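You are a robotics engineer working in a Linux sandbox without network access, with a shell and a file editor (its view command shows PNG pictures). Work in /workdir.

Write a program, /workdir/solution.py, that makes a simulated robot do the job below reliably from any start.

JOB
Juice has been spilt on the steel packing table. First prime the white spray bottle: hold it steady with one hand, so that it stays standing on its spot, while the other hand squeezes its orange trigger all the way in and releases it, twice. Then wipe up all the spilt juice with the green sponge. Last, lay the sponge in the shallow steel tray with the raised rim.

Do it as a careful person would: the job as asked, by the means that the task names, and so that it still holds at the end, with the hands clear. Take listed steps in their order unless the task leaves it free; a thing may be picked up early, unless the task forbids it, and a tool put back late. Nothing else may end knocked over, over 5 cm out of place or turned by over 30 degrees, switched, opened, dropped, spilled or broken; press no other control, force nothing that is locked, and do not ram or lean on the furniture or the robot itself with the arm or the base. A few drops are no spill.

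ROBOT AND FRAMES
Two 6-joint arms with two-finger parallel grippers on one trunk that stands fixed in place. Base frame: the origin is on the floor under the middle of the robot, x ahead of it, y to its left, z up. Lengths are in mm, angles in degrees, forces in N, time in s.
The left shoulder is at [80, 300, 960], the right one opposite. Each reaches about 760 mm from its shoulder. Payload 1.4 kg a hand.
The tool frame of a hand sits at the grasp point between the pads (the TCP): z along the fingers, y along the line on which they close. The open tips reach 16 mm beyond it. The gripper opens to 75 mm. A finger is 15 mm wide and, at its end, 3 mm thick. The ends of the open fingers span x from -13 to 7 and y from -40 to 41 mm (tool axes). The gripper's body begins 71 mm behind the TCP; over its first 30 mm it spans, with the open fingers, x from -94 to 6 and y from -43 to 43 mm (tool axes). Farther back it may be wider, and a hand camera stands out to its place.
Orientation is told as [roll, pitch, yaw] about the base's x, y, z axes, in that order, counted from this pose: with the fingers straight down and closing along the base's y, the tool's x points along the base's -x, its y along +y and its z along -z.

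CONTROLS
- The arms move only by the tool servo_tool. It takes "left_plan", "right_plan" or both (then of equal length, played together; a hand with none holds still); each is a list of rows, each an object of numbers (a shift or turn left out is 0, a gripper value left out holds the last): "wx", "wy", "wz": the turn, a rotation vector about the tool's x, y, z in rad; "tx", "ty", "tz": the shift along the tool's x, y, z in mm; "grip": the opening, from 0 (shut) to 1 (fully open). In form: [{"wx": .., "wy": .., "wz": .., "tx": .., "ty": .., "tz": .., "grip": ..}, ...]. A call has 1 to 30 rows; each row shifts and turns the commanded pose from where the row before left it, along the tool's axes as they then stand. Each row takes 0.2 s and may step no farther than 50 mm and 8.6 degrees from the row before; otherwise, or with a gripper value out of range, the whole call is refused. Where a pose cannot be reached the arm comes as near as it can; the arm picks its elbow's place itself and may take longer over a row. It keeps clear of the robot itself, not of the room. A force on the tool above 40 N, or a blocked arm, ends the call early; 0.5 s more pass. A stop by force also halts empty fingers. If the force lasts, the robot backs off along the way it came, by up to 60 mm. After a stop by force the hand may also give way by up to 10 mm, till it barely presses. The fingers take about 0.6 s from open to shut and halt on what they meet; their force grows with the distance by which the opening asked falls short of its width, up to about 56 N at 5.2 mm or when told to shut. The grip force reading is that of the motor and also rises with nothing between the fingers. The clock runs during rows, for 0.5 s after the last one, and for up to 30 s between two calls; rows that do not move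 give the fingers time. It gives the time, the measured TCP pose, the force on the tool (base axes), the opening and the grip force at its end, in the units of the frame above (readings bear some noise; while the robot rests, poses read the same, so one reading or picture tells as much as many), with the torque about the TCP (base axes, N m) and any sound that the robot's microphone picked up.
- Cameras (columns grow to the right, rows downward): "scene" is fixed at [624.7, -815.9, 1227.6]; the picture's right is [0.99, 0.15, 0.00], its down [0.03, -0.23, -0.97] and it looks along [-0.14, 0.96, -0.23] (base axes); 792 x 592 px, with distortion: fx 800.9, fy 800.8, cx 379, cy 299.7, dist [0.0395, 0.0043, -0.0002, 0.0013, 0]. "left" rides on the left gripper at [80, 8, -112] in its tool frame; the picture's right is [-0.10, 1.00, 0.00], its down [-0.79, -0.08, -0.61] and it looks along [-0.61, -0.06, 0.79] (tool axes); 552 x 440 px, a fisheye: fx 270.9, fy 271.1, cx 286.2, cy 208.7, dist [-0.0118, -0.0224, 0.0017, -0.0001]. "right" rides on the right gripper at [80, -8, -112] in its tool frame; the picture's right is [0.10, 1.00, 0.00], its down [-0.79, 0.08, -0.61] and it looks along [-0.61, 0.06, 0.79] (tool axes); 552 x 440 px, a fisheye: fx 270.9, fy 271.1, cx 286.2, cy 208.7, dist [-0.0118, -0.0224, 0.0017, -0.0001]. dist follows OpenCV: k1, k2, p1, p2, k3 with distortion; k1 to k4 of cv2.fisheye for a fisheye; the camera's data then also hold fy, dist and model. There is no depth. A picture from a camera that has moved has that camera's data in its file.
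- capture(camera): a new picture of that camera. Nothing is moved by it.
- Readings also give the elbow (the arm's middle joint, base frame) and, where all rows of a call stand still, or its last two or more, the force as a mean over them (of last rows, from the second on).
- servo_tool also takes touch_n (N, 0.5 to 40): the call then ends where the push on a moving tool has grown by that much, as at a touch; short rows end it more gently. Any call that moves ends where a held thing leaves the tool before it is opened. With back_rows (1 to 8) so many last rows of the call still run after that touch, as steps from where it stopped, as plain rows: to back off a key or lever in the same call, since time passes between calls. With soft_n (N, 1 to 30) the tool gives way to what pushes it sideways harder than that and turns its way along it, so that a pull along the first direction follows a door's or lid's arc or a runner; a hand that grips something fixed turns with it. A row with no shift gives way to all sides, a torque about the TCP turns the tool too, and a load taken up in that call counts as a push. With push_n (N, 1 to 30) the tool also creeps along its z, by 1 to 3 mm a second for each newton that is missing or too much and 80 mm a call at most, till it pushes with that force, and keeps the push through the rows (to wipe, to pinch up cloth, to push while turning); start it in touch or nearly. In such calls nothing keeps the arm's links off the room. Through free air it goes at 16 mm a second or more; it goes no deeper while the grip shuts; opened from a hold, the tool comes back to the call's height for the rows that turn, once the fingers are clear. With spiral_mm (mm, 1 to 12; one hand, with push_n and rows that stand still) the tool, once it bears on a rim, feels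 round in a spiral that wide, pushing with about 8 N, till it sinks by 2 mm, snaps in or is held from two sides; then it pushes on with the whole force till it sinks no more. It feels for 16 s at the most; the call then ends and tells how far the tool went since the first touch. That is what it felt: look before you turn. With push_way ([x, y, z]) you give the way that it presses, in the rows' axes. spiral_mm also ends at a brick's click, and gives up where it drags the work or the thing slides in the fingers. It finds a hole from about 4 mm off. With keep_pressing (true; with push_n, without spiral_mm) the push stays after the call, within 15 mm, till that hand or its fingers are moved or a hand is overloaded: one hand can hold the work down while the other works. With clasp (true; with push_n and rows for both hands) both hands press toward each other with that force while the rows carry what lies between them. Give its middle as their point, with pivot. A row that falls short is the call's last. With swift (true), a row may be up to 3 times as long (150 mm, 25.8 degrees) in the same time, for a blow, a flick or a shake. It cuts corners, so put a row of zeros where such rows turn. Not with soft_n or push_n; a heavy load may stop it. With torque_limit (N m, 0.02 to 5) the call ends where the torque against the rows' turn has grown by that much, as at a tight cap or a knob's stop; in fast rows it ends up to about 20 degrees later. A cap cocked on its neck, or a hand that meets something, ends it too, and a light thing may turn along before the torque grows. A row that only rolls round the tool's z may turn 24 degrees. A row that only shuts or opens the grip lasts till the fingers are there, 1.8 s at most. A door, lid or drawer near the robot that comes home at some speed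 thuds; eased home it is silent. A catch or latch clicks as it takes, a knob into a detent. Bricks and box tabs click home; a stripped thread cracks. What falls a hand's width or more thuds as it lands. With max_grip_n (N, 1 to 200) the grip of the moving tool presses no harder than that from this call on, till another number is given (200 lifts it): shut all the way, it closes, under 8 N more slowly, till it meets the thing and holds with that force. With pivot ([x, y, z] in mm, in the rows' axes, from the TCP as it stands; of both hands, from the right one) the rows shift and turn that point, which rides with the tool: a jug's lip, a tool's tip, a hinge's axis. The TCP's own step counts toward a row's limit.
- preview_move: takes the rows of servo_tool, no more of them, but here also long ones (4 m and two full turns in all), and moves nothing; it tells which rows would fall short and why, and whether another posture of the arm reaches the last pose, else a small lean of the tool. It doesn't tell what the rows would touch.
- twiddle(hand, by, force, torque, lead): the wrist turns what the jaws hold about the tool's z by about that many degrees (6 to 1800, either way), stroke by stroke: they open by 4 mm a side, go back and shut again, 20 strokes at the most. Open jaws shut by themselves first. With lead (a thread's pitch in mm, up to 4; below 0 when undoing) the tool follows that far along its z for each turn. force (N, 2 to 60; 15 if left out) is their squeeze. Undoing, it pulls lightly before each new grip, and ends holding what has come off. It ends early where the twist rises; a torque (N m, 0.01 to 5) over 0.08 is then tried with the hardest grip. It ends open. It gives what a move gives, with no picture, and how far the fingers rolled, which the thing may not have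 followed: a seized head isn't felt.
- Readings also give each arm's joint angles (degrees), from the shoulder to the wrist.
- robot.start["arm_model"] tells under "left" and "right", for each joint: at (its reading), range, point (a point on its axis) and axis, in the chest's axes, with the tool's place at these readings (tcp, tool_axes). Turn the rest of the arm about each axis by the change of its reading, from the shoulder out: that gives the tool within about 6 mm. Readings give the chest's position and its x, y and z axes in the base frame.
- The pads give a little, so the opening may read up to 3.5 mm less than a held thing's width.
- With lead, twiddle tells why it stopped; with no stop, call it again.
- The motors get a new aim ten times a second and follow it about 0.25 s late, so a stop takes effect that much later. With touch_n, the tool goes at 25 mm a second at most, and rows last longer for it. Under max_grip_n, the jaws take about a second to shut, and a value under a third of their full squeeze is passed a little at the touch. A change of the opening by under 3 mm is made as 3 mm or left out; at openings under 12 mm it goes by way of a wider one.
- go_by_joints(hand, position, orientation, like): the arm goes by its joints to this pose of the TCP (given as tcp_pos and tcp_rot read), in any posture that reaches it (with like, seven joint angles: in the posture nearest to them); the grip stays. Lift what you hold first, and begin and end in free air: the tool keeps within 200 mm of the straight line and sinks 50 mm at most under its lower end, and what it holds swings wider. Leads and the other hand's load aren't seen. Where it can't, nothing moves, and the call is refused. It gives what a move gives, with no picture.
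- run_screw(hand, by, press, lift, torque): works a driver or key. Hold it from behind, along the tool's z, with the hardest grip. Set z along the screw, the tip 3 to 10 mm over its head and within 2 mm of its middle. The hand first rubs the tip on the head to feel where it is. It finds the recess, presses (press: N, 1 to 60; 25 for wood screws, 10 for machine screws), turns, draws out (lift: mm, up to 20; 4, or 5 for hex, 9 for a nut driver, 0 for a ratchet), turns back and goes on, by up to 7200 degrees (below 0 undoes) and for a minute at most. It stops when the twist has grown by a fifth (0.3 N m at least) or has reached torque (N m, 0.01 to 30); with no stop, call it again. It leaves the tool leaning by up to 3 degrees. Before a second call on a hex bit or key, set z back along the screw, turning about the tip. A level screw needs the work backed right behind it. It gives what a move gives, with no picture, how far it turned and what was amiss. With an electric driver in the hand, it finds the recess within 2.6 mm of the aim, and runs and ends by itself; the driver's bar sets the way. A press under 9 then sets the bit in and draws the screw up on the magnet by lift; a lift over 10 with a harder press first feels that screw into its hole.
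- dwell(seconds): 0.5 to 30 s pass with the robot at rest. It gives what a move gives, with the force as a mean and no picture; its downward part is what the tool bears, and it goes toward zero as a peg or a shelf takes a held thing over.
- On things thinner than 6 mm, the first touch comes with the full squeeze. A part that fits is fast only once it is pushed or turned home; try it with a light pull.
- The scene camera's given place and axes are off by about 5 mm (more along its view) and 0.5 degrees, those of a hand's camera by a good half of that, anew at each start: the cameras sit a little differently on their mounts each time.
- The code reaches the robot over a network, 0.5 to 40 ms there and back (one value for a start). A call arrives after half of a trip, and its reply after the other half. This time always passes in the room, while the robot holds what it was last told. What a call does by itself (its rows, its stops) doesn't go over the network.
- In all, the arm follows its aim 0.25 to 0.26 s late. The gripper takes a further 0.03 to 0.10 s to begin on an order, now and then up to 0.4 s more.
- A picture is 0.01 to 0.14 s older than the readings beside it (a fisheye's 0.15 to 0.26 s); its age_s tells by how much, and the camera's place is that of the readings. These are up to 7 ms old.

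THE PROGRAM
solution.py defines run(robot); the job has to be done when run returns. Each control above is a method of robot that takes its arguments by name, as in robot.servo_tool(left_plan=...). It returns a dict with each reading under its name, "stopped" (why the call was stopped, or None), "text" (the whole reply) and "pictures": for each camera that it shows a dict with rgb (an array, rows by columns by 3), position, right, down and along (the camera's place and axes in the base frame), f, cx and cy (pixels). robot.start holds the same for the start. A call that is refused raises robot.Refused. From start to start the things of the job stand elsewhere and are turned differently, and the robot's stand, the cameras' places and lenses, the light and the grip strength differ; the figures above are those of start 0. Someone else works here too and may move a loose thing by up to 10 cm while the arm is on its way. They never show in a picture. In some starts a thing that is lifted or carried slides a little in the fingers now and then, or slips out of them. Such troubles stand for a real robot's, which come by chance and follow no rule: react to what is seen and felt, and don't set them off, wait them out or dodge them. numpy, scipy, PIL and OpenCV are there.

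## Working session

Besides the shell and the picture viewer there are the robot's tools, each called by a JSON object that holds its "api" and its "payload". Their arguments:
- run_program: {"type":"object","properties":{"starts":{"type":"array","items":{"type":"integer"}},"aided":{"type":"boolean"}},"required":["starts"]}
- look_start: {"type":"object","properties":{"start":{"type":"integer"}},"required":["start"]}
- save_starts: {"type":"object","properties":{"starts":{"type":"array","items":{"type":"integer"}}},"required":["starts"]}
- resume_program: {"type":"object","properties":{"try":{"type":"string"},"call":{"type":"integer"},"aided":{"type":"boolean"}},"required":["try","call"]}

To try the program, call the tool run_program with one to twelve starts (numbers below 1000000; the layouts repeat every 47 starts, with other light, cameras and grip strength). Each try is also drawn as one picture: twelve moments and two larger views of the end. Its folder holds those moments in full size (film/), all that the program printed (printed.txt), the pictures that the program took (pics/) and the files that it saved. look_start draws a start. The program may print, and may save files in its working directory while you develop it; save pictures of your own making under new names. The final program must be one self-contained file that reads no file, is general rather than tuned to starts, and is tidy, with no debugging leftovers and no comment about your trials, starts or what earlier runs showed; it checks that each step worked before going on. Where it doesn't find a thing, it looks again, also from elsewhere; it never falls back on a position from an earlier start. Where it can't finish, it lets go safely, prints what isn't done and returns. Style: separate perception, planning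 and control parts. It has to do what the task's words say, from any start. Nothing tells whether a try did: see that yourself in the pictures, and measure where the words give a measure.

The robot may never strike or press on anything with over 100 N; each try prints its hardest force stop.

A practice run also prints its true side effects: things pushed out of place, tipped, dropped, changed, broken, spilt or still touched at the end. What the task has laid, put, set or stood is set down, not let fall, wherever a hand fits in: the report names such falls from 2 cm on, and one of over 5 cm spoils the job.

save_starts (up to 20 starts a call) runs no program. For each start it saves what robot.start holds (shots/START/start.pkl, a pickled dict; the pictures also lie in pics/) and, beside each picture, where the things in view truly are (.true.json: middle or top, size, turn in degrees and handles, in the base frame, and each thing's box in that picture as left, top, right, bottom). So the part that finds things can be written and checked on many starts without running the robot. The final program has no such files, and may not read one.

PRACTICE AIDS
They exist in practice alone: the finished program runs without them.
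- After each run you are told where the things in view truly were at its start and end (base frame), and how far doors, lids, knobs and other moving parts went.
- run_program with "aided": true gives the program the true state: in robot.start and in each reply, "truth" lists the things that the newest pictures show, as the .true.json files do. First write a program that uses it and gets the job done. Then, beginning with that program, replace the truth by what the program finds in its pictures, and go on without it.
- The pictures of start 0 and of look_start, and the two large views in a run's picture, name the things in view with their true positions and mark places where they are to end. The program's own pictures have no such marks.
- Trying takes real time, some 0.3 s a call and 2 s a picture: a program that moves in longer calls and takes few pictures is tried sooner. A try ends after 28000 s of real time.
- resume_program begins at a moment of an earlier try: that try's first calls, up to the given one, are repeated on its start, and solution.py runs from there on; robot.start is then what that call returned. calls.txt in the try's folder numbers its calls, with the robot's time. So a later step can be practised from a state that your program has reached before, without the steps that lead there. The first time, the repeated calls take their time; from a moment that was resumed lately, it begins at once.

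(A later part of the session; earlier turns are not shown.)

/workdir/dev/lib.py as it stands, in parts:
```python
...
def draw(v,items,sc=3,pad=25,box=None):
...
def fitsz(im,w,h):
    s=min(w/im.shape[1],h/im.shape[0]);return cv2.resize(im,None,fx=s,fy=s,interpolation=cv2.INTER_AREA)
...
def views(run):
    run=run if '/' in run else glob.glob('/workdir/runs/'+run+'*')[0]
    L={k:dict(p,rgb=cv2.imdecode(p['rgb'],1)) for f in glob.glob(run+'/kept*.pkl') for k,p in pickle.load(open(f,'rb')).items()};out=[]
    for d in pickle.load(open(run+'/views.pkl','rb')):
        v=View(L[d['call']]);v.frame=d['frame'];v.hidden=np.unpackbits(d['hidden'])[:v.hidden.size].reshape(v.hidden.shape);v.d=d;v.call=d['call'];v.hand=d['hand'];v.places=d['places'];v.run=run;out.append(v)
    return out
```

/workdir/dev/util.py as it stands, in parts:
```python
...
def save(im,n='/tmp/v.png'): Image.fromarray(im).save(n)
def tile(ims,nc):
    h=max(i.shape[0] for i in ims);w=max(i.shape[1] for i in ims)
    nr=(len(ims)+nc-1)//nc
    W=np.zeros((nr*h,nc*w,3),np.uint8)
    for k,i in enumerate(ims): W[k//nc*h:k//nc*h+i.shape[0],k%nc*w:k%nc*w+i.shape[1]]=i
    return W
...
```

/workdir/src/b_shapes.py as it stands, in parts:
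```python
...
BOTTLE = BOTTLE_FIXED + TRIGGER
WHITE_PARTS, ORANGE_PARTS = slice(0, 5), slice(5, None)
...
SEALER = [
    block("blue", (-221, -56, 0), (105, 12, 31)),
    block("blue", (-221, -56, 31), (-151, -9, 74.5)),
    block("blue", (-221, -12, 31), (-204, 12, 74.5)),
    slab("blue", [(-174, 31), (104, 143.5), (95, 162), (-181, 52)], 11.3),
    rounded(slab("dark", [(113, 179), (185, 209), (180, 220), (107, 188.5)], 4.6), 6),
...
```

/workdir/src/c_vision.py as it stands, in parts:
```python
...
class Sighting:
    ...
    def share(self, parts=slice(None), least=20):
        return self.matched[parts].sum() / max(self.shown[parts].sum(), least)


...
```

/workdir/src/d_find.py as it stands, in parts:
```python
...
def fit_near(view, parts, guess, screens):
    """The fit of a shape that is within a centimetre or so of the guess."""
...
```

```bash
cd /workdir/dev && export OMP_NUM_THREADS=1 OPENBLAS_NUM_THREADS=1 && grep -n "class Sighting" -B2 -A22 ../src/c_vision.py; grep -n "^def fit" -A45 ../src/c_vision.py; grep -n "^def contrast" -A22 ../src/c_vision.py; cat > t70.py <<'E'
from lib import *
V=views('040_start344');ims=[]
for v in V:
    if v.call in (25,37,48):
        scr=[(p,v.places['sealer']) for p in SEALER]
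        s=fit_near(v,BOTTLE,v.places['bottle'],scr)
        print(v.call,s.share(least=50),s.share(WHITE_PARTS,70),s.share(ORANGE_PARTS,18))
        ims.append(fitsz(draw(v,[(BOTTLE,s.frame),(SEALER[-1:],v.places['sealer'])],sc=3),600,900))
save(tile(ims,3))
E
python3 t70.py
```

```text
194-
195-
196:class Sighting:
197-    """A shape fitted to a picture: its pose, that pose's covariance, and for each of its parts how
198-    many outline points the picture shows and how many of them lie on an edge."""
199-
200-    def __init__(self, frame, covariance, shown, matched):
201-        self.frame, self.covariance, self.shown, self.matched = frame, covariance, shown, matched
202-
203-    def share(self, parts=slice(None), least=20):
204-        return self.matched[parts].sum() / max(self.shown[parts].sum(), least)
205-
206-
207-def doubt_about(view, frame, thing=(20, 20, 0, 0, 0, 15), camera=(5, 0.3)):
208-    """The covariance of a thing's pose as seen from a camera, if the thing may be off so far along and
209-    about the base's axes, and the camera so far in place and turn (mm, degrees)."""
210-    lever = np.eye(6)
211-    lever[:3, 3:] = np.cross(np.eye(3), frame[:3, 3] - view.eye).T
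212-    camera = np.repeat([camera[0], math.radians(camera[1])], 3)
213-    return lever * camera ** 2 @ lever.T + np.diag(np.r_[thing[:3], np.radians(thing[3:])] ** 2)
214-
215-
216-def fit(view, parts, guess, doubt, reaches=(8, 6, 4, 3, 2, 2), screens=()):
217-    """Lays a shape's outline on the edges of a picture, from a guess with the covariance doubt.
218-    Screens are pairs of a part and its pose that may hide the shape."""
216:def fit(view, parts, guess, doubt, reaches=(8, 6, 4, 3, 2, 2), screens=()):
217-    """Lays a shape's outline on the edges of a picture, from a guess with the covariance doubt.
218-    Screens are pairs of a part and its pose that may hide the shape."""
219-    colours = np.array([part.colour for part in parts])
220-    names = np.unique(colours)
221-    prior = np.eye(6 + len(names)) / 0.4 ** 2
222-    prior[:6, :6] = np.linalg.inv(doubt)
223-    state = np.zeros(len(prior))
224-    for reach in reaches:
225-        frame = nudged(guess, state[:6])
226-        eye = apply(inverse(frame), view.eye)
227-        spacing = np.clip(2.5 * np.linalg.norm(eye - parts[-1].corners[0]) / view.focal[0], 1.5, 5.0)
228-        points, outward, owner = outline(parts, eye, spacing, [(s, inverse(f) @ frame) for s, f in screens])
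229-        points, outward = apply(frame, points), outward @ frame[:3, :3].T
230-        seen = view.shows(view.project(points))
231-        points, outward, owner = points[seen], outward[seen], owner[seen]
232-        pixels = view.project(points)
233-        tangent = unit(view.project(points + 0.1 * np.cross(outward, unit(points - view.eye))) - pixels)
234-        normals = unit(view.project(points + 0.1 * outward) - pixels)
235-        normals = unit(normals - tangent * (normals * tangent).sum(1, keepdims=True))
236-        offset, sharpness = nearest_edges(view, pixels, normals, colours[owner], reach)
237-        rate = np.column_stack([((view.project(points + 0.1 * axis) - pixels) * normals).sum(1) * 10
238-                                for axis in np.eye(3)])
239-        swell = (colours[owner][:, None] == names).astype(float)
240-        slope = np.hstack([rate, np.cross(points - frame[:3, 3], rate), swell])
241-        error, weight = offset - swell @ state[6:], np.clip((sharpness - 0.02) / 0.06, 0, 1)
242-        step = np.zeros(len(state))
243-        for scale in (reach, 0.5 * reach, 0.3 * reach, 0.3 * reach):
244-            trust = 0.5 * weight / (1 + ((error - slope @ step) / max(scale, 0.8)) ** 2) ** 2
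245-            information = slope.T * trust @ slope + prior
246-            step = np.linalg.solve(information, slope.T @ (trust * error) - prior @ state)
247-        state += step
248-    close = np.abs(error - slope @ step) < np.maximum(0.8 * np.linalg.norm(rate, axis=1), 1.0)
249-    matched = np.bincount(owner, weight * close, len(parts))
250-    return Sighting(nudged(guess, state[:6]), np.linalg.inv(information)[:6, :6],
251-                    np.bincount(owner, minlength=len(parts)), matched)
252-
253-
254-def camera_mount(picture, tool):
255-    """The camera's pose on its hand, from the look of the open fingers, and how well they fit."""
256-    view = View(picture)
257-    view.frame = inverse(tool) @ view.frame
258-    view.hidden[round(view.centre[1] + 0.17 * view.focal[1]):] = 1
259-    doubt = doubt_about(view, pose(), np.zeros(6), (2.5, 0.3))
260-    fingers = fit(view, OPEN_FINGERS, pose(), doubt, (16, 12, 8, 6, 4, 3, 2))
261-    return inverse(fingers.frame) @ view.frame, fingers.share()
172:def contrast(view, colours, inner, outer):
173-    """How clearly the picture changes from pixels inner to pixels outer (outline points, n, 2). A loss of
174-    the outline's own colour counts in full, any other change in part."""
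175-    own = np.zeros(inner.shape[:2], np.float32)
176-    for colour in np.unique(colours):
177-        which = colours == colour
178-        own[which] = sample(view.colours[colour], inner[which]) - sample(view.colours[colour], outer[which])
179-    change = np.abs(sample(view.colours["any"], inner) - sample(view.colours["any"], outer)).max(-1)
180-    return np.maximum(own, np.minimum(0.4 * change, 0.12))
181-
182-
183-def nearest_edges(view, pixels, normals, colours, reach):
184-    """For each outline point, how far along its normal its colour ends, and how sharply."""
185-    steps = np.arange(-reach, reach + 0.01, 0.5)
186-    lines = pixels[:, None] + steps[:, None] * normals[:, None]
187-    drop = contrast(view, colours, lines - normals[:, None], lines + normals[:, None]) * view.shows(lines)
188-    peak = (drop[:, 1:-1] >= drop[:, :-2]) & (drop[:, 1:-1] > drop[:, 2:])
189-    merit = np.where(peak, np.minimum(drop[:, 1:-1], 0.3) * np.exp(-0.8 * (steps[1:-1] / reach) ** 2), 0)
190-    row, best = np.arange(len(drop)), merit.argmax(1) + 1
191-    before, at, after = drop[row, best - 1], drop[row, best], drop[row, best + 1]
192-    offset = steps[best] + np.clip(0.25 * (before - after) / np.minimum(before - 2 * at + after, -1e-6), -0.5, 0.5)
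193-    return offset, np.where(merit.max(1) > 0, at, 0)
194-
25 0.47615155460579056 0.254546669870615 0.6977564393409661
37 0.4700306885725106 0.3653956423490073 0.6159302600672547
48 0.44676287084197003 0.33189369833134874 0.6075797123568398
```

View /tmp/v.png

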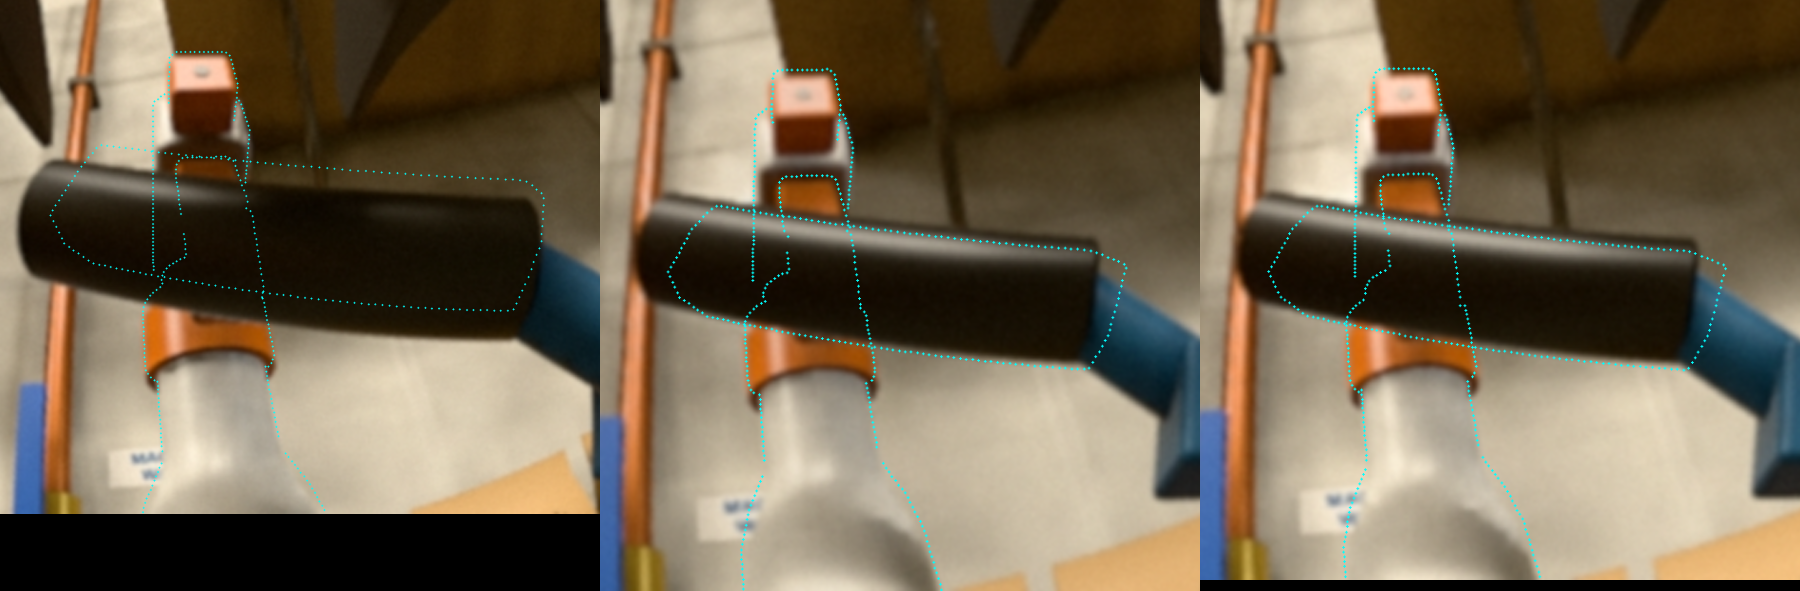

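```bash
cd /workdir && ls && cat final.sh && wc -l src/*.py && cat src/d_find.py
```

```text
__pycache__
build.sh
dev
final.sh
old
pics
runs
shots
solution.py
src
start0
#!/bin/sh
# the finished program: the sources without the logging calls
cd /workdir && cat src/*.py | grep -vE '^\s*(LOG|TRUTH)\(' > solution.py
python3 -m py_compile solution.py && wc -l solution.py && ! grep -nE 'LOG|TRUTH|DESC|pickle|open\(' solution.py
   178 src/a_geometry.py
   166 src/b_shapes.py
   261 src/c_vision.py
   430 src/d_find.py
   479 src/e_plan.py
   135 src/f_control.py
   438 src/g_job.py
  2087 total


# ----- finding the things anywhere on the table -----

def table_grid(step, height=0.0):
    """Points (rows along y, columns along x) that cover the part of the table within reach."""
    x, y = np.meshgrid(np.arange(*WORK_X, step), np.arange(*WORK_Y, step))
    return np.dstack([x, y, np.full(x.shape, TABLE_Z + height)])


def colour_at(view, colour, points):
    """How much of a colour the picture has at points in space; nan where it does not show them."""
    pixels = view.project(points)
    return np.where(view.shows(pixels), sample(view.colours[colour], pixels), np.nan)


def peaks(score, apart, least, count):
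    """Row and column of the highest local maxima of a map."""
    found = np.argwhere((score == ndimage.maximum_filter(score, 2 * apart + 1)) & (score > least))
    return [tuple(cell) for cell in found[np.argsort(-score[tuple(found.T)])[:count]]]


def rough_poses(view, parts, spot, yaws, shifts):
    """For each yaw, the shift from spot at which the outline best divides the colours: (merit, pose)."""
    colours = np.array([part.colour for part in parts])
    margin = 2.5 * np.linalg.norm(spot + shifts - view.eye, axis=1)[:, None, None] / view.focal[0]
    result = []
    for yaw in yaws:
        frame = upright(*spot, yaw)
        points, outward, owner = outline(parts, apply(inverse(frame), view.eye), 6.0)
        merit = 0
        for colour in np.unique(colours[owner]):
            own = colours[owner] == colour
            inner, outer = (colour_at(view, colour, apply(frame, points[own] + side * outward[own]) + shifts[:, None])
                            for side in (-margin, margin))
            merit += np.nan_to_num(np.clip((inner - outer) / 0.2, -0.3, 1), nan=0.3).sum(1) / math.sqrt(own.sum())
        result.append((merit.max(), shift(*shifts[merit.argmax()]) @ frame))
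    return result


def refined(view, parts, rough, count, screens):
    """The fits that start from the best rough poses."""
    starts = [frame for _, frame in sorted(rough, key=lambda entry: -entry[0])[:count]]
    return [fit(view, parts, frame, doubt_about(view, frame), screens=screens) for frame in starts]


def fit_near(view, parts, guess, screens):
    """The fit of a shape that is within a centimetre or so of the guess."""
    colours = np.array([part.colour for part in parts])
    points, outward, owner = outline(parts, apply(inverse(guess), view.eye), 4.0)
    points, outward = apply(guess, points), outward @ guess[:3, :3].T
    sight = points.mean(0) - view.eye
    margin = max(1.3, 1.5 * np.linalg.norm(sight) / view.focal[0])
    across, steps = unit(np.cross(sight, UP)), np.arange(-14, 15, 2)
    shifts = lattice(steps, steps, np.arange(-12, 13, 4)) @ unit([across, np.cross(across, sight), sight])
    inner, outer = (view.project((points + side * outward)[:, None] + shifts) for side in (-margin, margin))
    merit = np.where(view.shows(outer), np.minimum(contrast(view, colours[owner], inner, outer) / 0.2, 1), 0.4)
    start = shift(*shifts[np.argmax(merit.mean(0) - (shifts ** 2).sum(1) / 60 ** 2)]) @ guess
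    doubt = doubt_about(view, start, (4, 4, 0, 0, 0, 5), (4, 0.25))
    first = np.clip(4 * view.focal[0] / np.linalg.norm(sight), 4, 9)
    return fit(view, parts, start, doubt, np.geomspace(first, 2, 7).round(), screens)


def bottle_rating(sighting):
    return math.sqrt(sighting.share(WHITE_PARTS, 70) * sighting.share(ORANGE_PARTS, 18))


def search_bottle(view, screens):
    """Looks for the bearings of an orange collar on a white neck, then along them for the whole outline."""
    angles = np.radians(bearing(view.frame[:3, 2]) + np.arange(-70, 70, 0.25))
    sights = np.column_stack([np.cos(angles), np.sin(angles), 0 * angles])
    ranges = np.geomspace(110, 800, 70)
    foot = np.r_[view.eye[:2], TABLE_Z]
    grid, across = foot + ranges[:, None, None] * sights, np.cross(sights, UP)

    def orange(side, height):
        return np.nan_to_num(np.clip(colour_at(view, "orange", grid + side * across + height * UP), 0, 0.7))

    collar = np.max([orange(-7, height) + orange(7, height) for height in (211, 220, 229)], 0) / 2
    beside = np.minimum(orange(-26, 216), orange(26, 216))
    below = np.mean([orange(0, height) for height in (190, 160, 125)], 0)
    rough = []
    for index, in peaks(ndimage.gaussian_filter(collar - 0.5 * beside - below, 2.0).max(0), 12, 0.08, 5):
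        shifts = lattice(ranges - 350, (-5, 0, 5), (-4, 4)) @ np.array([sights[index], across[index], UP])
        rough += rough_poses(view, BOTTLE, foot + 350 * sights[index], range(0, 360, 20), shifts)
    return refined(view, BOTTLE, rough, 10, screens)


def search_by_colour(parts, height, yaws, span, view, screens):
    """Looks for a shape round the largest patches of its colour at that height above the table."""
    grid = table_grid(5.0, height)
    patch = ndimage.gaussian_filter((colour_at(view, parts[0].colour, grid) > 0.2).astype(float), 6.0)
    steps = np.arange(-span, span + 1, 6)
    rough = [entry for cell in peaks(patch, 16, 0.2, 2)
             for entry in rough_poses(view, parts, grid[cell] - height * UP, yaws, lattice(steps, steps, (0,)))]
    return refined(view, parts, rough, 3, screens)


def tilted_fits(view, parts, level, screens):
    """The fits of a shape that looks as if it lay at level, but is raised and tilted."""
    sight = level[:3, 3] - view.eye
    raised = shift(*sight / sight[2] * 0.6 * TRAY_SIZE[2]) @ level
    starts = raised @ pose(turn(0.25 * np.array([(1, 0, 0), (-1, 0, 0), (0, 1, 0), (0, -1, 0)])))
    return [fit(view, parts, start, doubt_about(view, start, (20, 20, 4, 10, 10, 15)), screens=screens)
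            for start in starts]


def slide_in_hand(view, tool, grasp, screens):
    """How far the bottle has slid down in a hand at tool, in whose pinch it may also swing;
    0 if the picture does not tell."""
    least, result = 0.65, 0.0
    for swing, slide in lattice(np.radians([0, -4, 4, -8, 8]), (0, 12, 24, 36)):
        start = shift(z=-slide) @ tool @ pose(turn((0, swing, 0))) @ inverse(grasp)
        doubt = doubt_about(view, start, (10, 10, 6, 3, 3, 5))
        sighting = fit(view, BOTTLE, start, doubt, (12, 8, 5, 3, 2, 2), screens)
        if sighting.share(least=50) > least:
            least, result = sighting.share(least=50), apply(tool @ inverse(grasp) - sighting.frame, 150 * UP)[2]
        if least > 0.8:
            break
    return result


Shape = namedtuple("Shape", "parts search rating")
SHAPES = {
    "bottle": Shape(BOTTLE, search_bottle, bottle_rating),
    "sponge": Shape(SPONGE, partial(search_by_colour, SPONGE, 20, range(0, 180, 15), 12),
                    lambda sighting: sighting.share(least=50) ** 2),
    "sealer": Shape(SEALER, partial(search_by_colour, SEALER, 40, range(0, 360, 90), 150),
                    lambda sighting: 1.1 * sighting.share(least=120)),
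}


def tray_support(view, frame):
    """How well the picture's edges run all round the rim and the foot of the wall of a tray at frame,
    and not over its smooth floor."""
    outward = TRAY_RIM_OUTWARD @ frame[:3, :3].T

    def edges(first, last, depth):
        points = apply(frame, TRAY_RIM) - depth * UP + np.arange(first, last + 1, 2)[:, None, None, None] * outward
        across, along = (colour_at(view, "light", points + 1.5 * way) - colour_at(view, "light", points - 1.5 * way)
                         for way in (outward, np.cross(outward, UP)))
        agreement = (across ** 2 - along ** 2) / (across ** 2 + along ** 2 + 0.025 ** 2)
        return np.nan_to_num(agreement, nan=0.05).mean((0, 2))

    wall = (2 * edges(-9, 7, 0) + edges(-20, -10, 16)) / 3
    return np.sqrt(np.maximum(wall, 0)).mean() ** 2 - 0.5 * edges(-48, -34, 19)[1::2].mean()


def tray_guesses(view):
    """The poses of the tray at which its rim lies best along the picture's edges."""
    step = 2.0
    grid = table_grid(step, TRAY_SIZE[2])
    along_y, along_x = np.nan_to_num(np.gradient(colour_at(view, "light", grid)))
    grain = (along_x + 1j * along_y) ** 2
    grain /= np.abs(grain) + 0.012 ** 2
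    guesses = []
    for yaw in range(0, 180, 4):
        spin = np.exp(1j * math.radians(yaw))
        points, outward = (line.reshape(-1, 3) @ (spin, 1j * spin, 0) for line in (TRAY_RIM, TRAY_RIM_OUTWARD))
        pattern = np.zeros((141, 141), complex)
        for out in range(-8, 7, 2):
            cells = (points + out * outward) / step + (70.5 + 70.5j)
            np.add.at(pattern, (cells.imag.astype(int), cells.real.astype(int)), outward ** 2 / 8 / len(points))
        match = sum(cv2.filter2D(np.float32(half(grain)), -1, np.float32(half(pattern))) for half in (np.real, np.imag))
        guesses += [upright(*grid[cell][:2], TABLE_Z, yaw) for cell in peaks(match, 5, 0.1, 4)]
    return guesses


def climb(merit, frame):
    """The upright pose near frame where merit is highest."""
    steps = np.vstack([np.zeros(3), np.eye(3), -np.eye(3)])
    for x, y, yaw in (size * steps.T for size in (4, 4, 4, 2, 2, 1)):
        frame = max(frame @ upright(x, y, 0, yaw / 2), key=merit)
    return frame


def search_tray(views):
    """The likeliest pose of the tray and its support; the picture that shows it best counts the most."""
    def merit(frame):
        return np.linalg.norm([max(tray_support(view, frame), 0) for view in views])

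    guesses = [frame for view in views for frame in sorted(tray_guesses(view), key=partial(tray_support, view))[-3:]]
    frame = max((climb(merit, guess) for guess in guesses), key=merit, default=pose())
    return frame, max(tray_support(view, frame) for view in views)


def search_spill(view):
    """The points of the largest orange patch that has bare steel all round it."""
    grid = table_grid(2.0)
    orange, light = colour_at(view, "orange", grid), colour_at(view, "light", grid)
    patches = ndimage.label(orange > 0.28)[0]
    sizes = np.bincount(patches.ravel())[1:]
    for label in np.argsort(-sizes)[:(sizes > 100).sum()] + 1:
        patch = patches == label
        away = ndimage.distance_transform_edt(~patch)
        ring = (away > 3) & (away < 8)
        steel = (np.abs(orange[ring]) < 0.22) & (np.abs(light[ring] - np.median(light[patch]) + 0.25) < 0.45)
        if steel.mean() > 0.85 and 0.33 < np.median(orange[patch]) < 0.7:
            return grid[patch]
    return np.zeros((0, 3))


def juice_near(view, spill, screens):
    """The points on or near the spill where the picture shows juice, and which of the spill's it shows.
    Drops and smears are told by being yellower than the steel round them."""
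    covered = view.hidden.copy()
    for part, frame in screens:
        cv2.fillConvexPoly(covered, cv2.convexHull(view.project(apply(frame, part.corners)).astype(np.int32)), 1)
    covered = cv2.dilate(covered, np.ones((11, 11), np.uint8))
    grid = table_grid(2.0)
    shown, shown_spill = (sample(covered, view.project(points), cv2.INTER_NEAREST, 1) == 0 for points in (grid, spill))
    orange, yellow = (sample(view.colours[colour], view.project(grid)) for colour in ("orange", "yellow"))
    rise = ndimage.gaussian_filter(yellow, 0.7) - ndimage.median_filter(yellow, 17)
    points = grid[shown & ((orange > 0.33) | (rise > 0.036))]
    return points[cKDTree(spill).query(points)[0] < 12], shown_spill


# ----- keeping track of the arms and the things -----

class Estimate:
    """A Kalman filter over what the motors' readings miss (joint offsets, and a slip of the hand that
    changes with posture) and over the places of the things (x, y, yaw)."""

    OFFSETS = {"left": slice(0, 6), "right": slice(6, 12)}
    SLIP = {"left": slice(12, 18), "right": slice(18, 24)}
    PLACE = {"bottle": slice(24, 27), "sponge": slice(27, 30), "sealer": slice(30, 33), "tray": slice(33, 36)}
    SLIP_SPREAD = np.repeat([3.5, math.radians(0.4)], 3)

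    def __init__(self):
        self.state, self.covariance = np.zeros(36), np.eye(36)
        self.known, self.last_look, self.leans = set(), {}, {}
        for hand in HANDS:
            rest = solve(hand, pose(FINGERS_DOWN, (310, SIDE[hand] * TURRET_Y, 900)))[0]
            drift = slope(lambda offsets: forward(hand, rest + offsets)[0][:3, 3], np.zeros(6))
            information = np.diag(np.radians([1.5, 8, 2, 8, 6, 3]) ** -2.0) + drift.T @ drift / 4.0 ** 2
            self.state[self.OFFSETS[hand]] = np.radians([0, 0.5, 0.5, 0, 0, 0])
            self.covariance[self.OFFSETS[hand], self.OFFSETS[hand]] = np.linalg.inv(information)
            self.covariance[self.SLIP[hand], self.SLIP[hand]] = np.diag(self.SLIP_SPREAD ** 2)

    def offsets(self, hand):
        return self.state[self.OFFSETS[hand]]

    def tool(self, hand, joints, state=None):
        """The true pose of a hand whose motors read joints."""
        state = self.state if state is None else state
        return nudged(forward(hand, joints + state[self.OFFSETS[hand]])[0], state[self.SLIP[hand]])

    def reading(self, hand, tool):
        """The joints that the motors read when the hand truly is at tool."""
        return solve(hand, nudged(tool, -self.state[self.SLIP[hand]]))[0] - self.offsets(hand)

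    def place(self, name, state=None):
        x, y, yaw = (self.state if state is None else state)[self.PLACE[name]]
        return upright(x, y, TABLE_Z, yaw) @ self.leans.get(name, np.eye(4))

    def move(self, name, frame, spread):
        """Takes a thing to have been moved to frame, give or take spread (mm and degrees)."""
        own = self.PLACE[name]
        self.state[own] = *frame[:2, 3], bearing(frame[:3, 0])
        self.covariance[own, own] += np.square(spread) * np.eye(3)
        self.leans.pop(name, None)

    def put(self, name, frame, tilted=False):
        """Forgets where a thing was, and takes it to be near frame: flat on the table, unless tilted."""
        self.covariance[self.PLACE[name], :] = self.covariance[:, self.PLACE[name]] = 0
        self.move(name, frame, (50.0, 50.0, 30.0))
        self.known.add(name)
        if tilted:
            self.leans[name] = inverse(self.place(name)) @ frame

    def update(self, misfit, noise, gate=math.inf):
        """Takes in that misfit(state) is zero, unless that is more than gate deviations from what is known."""
        value, rate = misfit(self.state), slope(misfit, self.state)
        weight = np.linalg.inv(rate @ self.covariance @ rate.T + noise)
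        if value @ weight @ value > gate ** 2:
            return False
        gain = self.covariance @ rate.T @ weight
        self.state -= gain @ value
        self.covariance -= gain @ rate @ self.covariance
        self.covariance = (self.covariance + self.covariance.T) / 2
        return True

    def orient(self, hand, joints, view):
        """Takes in the straight edges of a new picture."""
        slip = self.SLIP[hand]
        kept = math.exp(-np.linalg.norm(joints - self.last_look.get(hand, joints)))
        self.state[slip] *= kept
        self.covariance[slip, :] *= kept
        self.covariance[:, slip] *= kept
        self.covariance[slip, slip] += np.diag((1.02 - kept ** 2) * self.SLIP_SPREAD ** 2)
        self.last_look[hand] = joints
        rate = slope(lambda state: difference(view.camera(state), view.frame)[3:], self.state)
        doubt = np.degrees(np.sqrt(np.diag(rate @ self.covariance @ rate.T)))
        vector, information = square_up(view, np.clip(1.5 * doubt, 0.7, 4.0))
        noise = np.linalg.inv(information + np.eye(3)) + math.radians(0.15) ** 2 * np.eye(3)
        self.update(lambda state: difference(view.camera(state), view.frame)[3:] - vector, noise, 6.0)
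        view.frame = view.camera()

    def observe(self, name, view, sighting):
        """Takes in a sighting of a thing; tells whether the thing stood where it was thought to."""
        seen = inverse(view.frame) @ sighting.frame
        if name == "sponge" and gap(self.place(name), sighting.frame)[1] > 90:
            seen = seen @ upright(0, 0, 0, 180)
        sight = np.r_[0.01 * (sighting.frame[:3, 3] - view.eye), 0, 0, 0]
        noise = 4 * sighting.covariance + np.outer(sight, sight) + np.diag([0.3, 0.3, 0.3, 0.003, 0.003, 0.01]) ** 2

        def misfit(state):
            return difference(self.place(name, state), view.camera(state) @ seen)

        stayed = name in self.known and self.update(misfit, noise, 5.0)
        if not stayed:
            self.put(name, view.frame @ seen)
            self.update(misfit, noise)
        view.frame = view.camera()
        return stayed


class Eyes:
    """Takes pictures with the hands' cameras and feeds what they show to the estimate."""

    FAIR, GOOD, CLEAR = 0.48, 0.58, 0.68

    def __init__(self, arms):
        self.arms, self.estimate = arms, arms.estimate
        self.mounts = {hand: [] for hand in HANDS}
        self.spill = np.zeros((0, 3))

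    def look(self, hand):
        arms, joints = self.arms, self.arms.joints(hand)
        picture = arms.robot.capture(camera=hand)["pictures"][hand]
        if len(self.mounts[hand]) < 3 and arms.opening(hand) > FULL_OPENING - 1:
            self.mounts[hand].append(camera_mount(picture, arms.read_pose(hand)))
        view = View(picture)
        given = (inverse(arms.read_pose(hand)) @ view.frame, 0.4)
        mount = max(self.mounts[hand] + [given], key=lambda entry: entry[1])[0]
        view.camera = lambda state=None: self.estimate.tool(hand, joints, state) @ mount
        view.frame = view.camera()
        for arm in HANDS:
            centres, radii = arms.balls(arm)
            view.hide(centres, radii + (3 if arm == hand else 8))
        self.estimate.orient(hand, joints, view)
        return view

    def screens(self, name):
        """The parts, with their poses, of all that may hide a thing."""
        return [(part, self.estimate.place(other)) for other in sorted(self.estimate.known - {name})
                for part in (TRAY if other == "tray" else SHAPES[other].parts)]

    def table(self):
        """The hull of the spill and of all that stands on the table, which reaches at least that far."""
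        feet = [apply(frame, part.corners) for part, frame in self.screens("spill") if part.corners[:, 2].min() < 5]
        return ConvexHull(np.vstack(feet + [self.spill])[:, :2])

    def juice(self, views):
        """The points where the pictures show juice, and those of the spill that they do not show."""
        wet, shown = zip(*(juice_near(view, self.spill, self.screens("spill")) for view in views))
        LOG("inspect", [len(j) for j in wet], [round(s.mean(), 2) for s in shown], (~np.any(shown, 0)).sum())
        return np.vstack(wet), self.spill[~np.any(shown, 0)]

    def track(self, name, view):
        """Looks for a thing where it is thought to be; tells whether it is there."""
        shape, guess = SHAPES[name], self.estimate.place(name)
        sighting = fit_near(view, shape.parts, guess, self.screens(name))
        LOG("track", name, round(sighting.share(least=50), 2), sighting.shown.sum(), difference(sighting.frame, guess) * [1, 1, 1, 57, 57, 57])
        return sighting.share(least=50) > self.FAIR and self.estimate.observe(name, view, sighting)

    def refresh(self, name, views):
        """Looks for a thing where it is thought to be, else anywhere; tells whether it was seen."""
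        stayed = [self.track(name, view) for view in views if name in self.estimate.known]
        return any(stayed) or self.find(name, views)

    def find(self, name, views):
        """Looks for a thing anywhere in the pictures; tells whether it was found."""
        for view in views:
            view.frame = view.camera()
        special = {"tray": self.find_tray, "spill": self.find_spill, "sponge": self.find_sponge}
        return special[name](views) if name in special else self.find_shape(name, views)

    def find_tray(self, views):
        frame, support = search_tray(views)
        LOG("tray", support, frame[:2, 3], bearing(frame[:3, 0]))
        if support > 0.3:
            self.estimate.put("tray", frame)
        return support > 0.3

    def tray_seems_moved(self, view):
        """Tells whether a picture shows the tray clearly better elsewhere than where it was."""
        expected, support = self.estimate.place("tray"), partial(tray_support, view)
        frame, best = search_tray([view])
        LOG("tray check", best, support(climb(support, expected)), gap(expected, frame)[0])
        return best > max(support(climb(support, expected)) + 0.07, 0.24) and gap(expected, frame)[0] > 15

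    def find_sponge(self, views):
        """Looks for the sponge lying flat, else lying tilted, as it would on the tray's rim."""
        if self.find_shape("sponge", views):
            return True
        shape, screens = SHAPES["sponge"], self.screens("sponge")
        fits = [sighting for view in views for level in shape.search(view, screens)
                for sighting in tilted_fits(view, SPONGE, level.frame, screens) if shape.rating(sighting) > self.GOOD]
        LOG("tilted", [round(shape.rating(f), 2) for f in fits])
        if fits:
            self.estimate.put("sponge", max(fits, key=shape.rating).frame, tilted=True)
        return bool(fits)

    def find_spill(self, views):
        for points in sorted(map(search_spill, views), key=len, reverse=True):
            if len(points) and all(np.mean(colour_at(view, "orange", points) < 0.2) < 0.4 for view in views):
                self.spill = points
                LOG("spill", len(points), points.min(0), points.max(0))
                return True
        return False

    def find_shape(self, name, views):
        """One picture has to show the thing well; in the others a clear outline will do."""
        shape, screens = SHAPES[name], self.screens(name)
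        choices = []
        for view in views:
            for found in sorted(shape.search(view, screens), key=shape.rating)[-4:]:
                doubts = [9 * found.covariance + doubt_about(other, found.frame, (2, 2, 0, 0, 0, 3)) for other in views]
                sightings = [found if other is view else fit(other, shape.parts, found.frame, doubt, screens=screens)
                             for other, doubt in zip(views, doubts)]
                choices.append(sorted(zip(map(shape.rating, sightings), views, sightings), key=lambda entry: -entry[0]))
        best = max(choices, key=lambda choice: sum(entry[0] for entry in choice), default=[])
        LOG("find", name, [round(entry[0], 2) for entry in best], [round(entry[2].share(least=120), 2) for entry in best])
        if not best or best[0][0] <= self.GOOD:
            return False
        for rating, view, sighting in best:
            if rating > self.GOOD or sighting.share(least=120) > self.CLEAR:
                self.estimate.observe(name, view, sighting)
        return True
```

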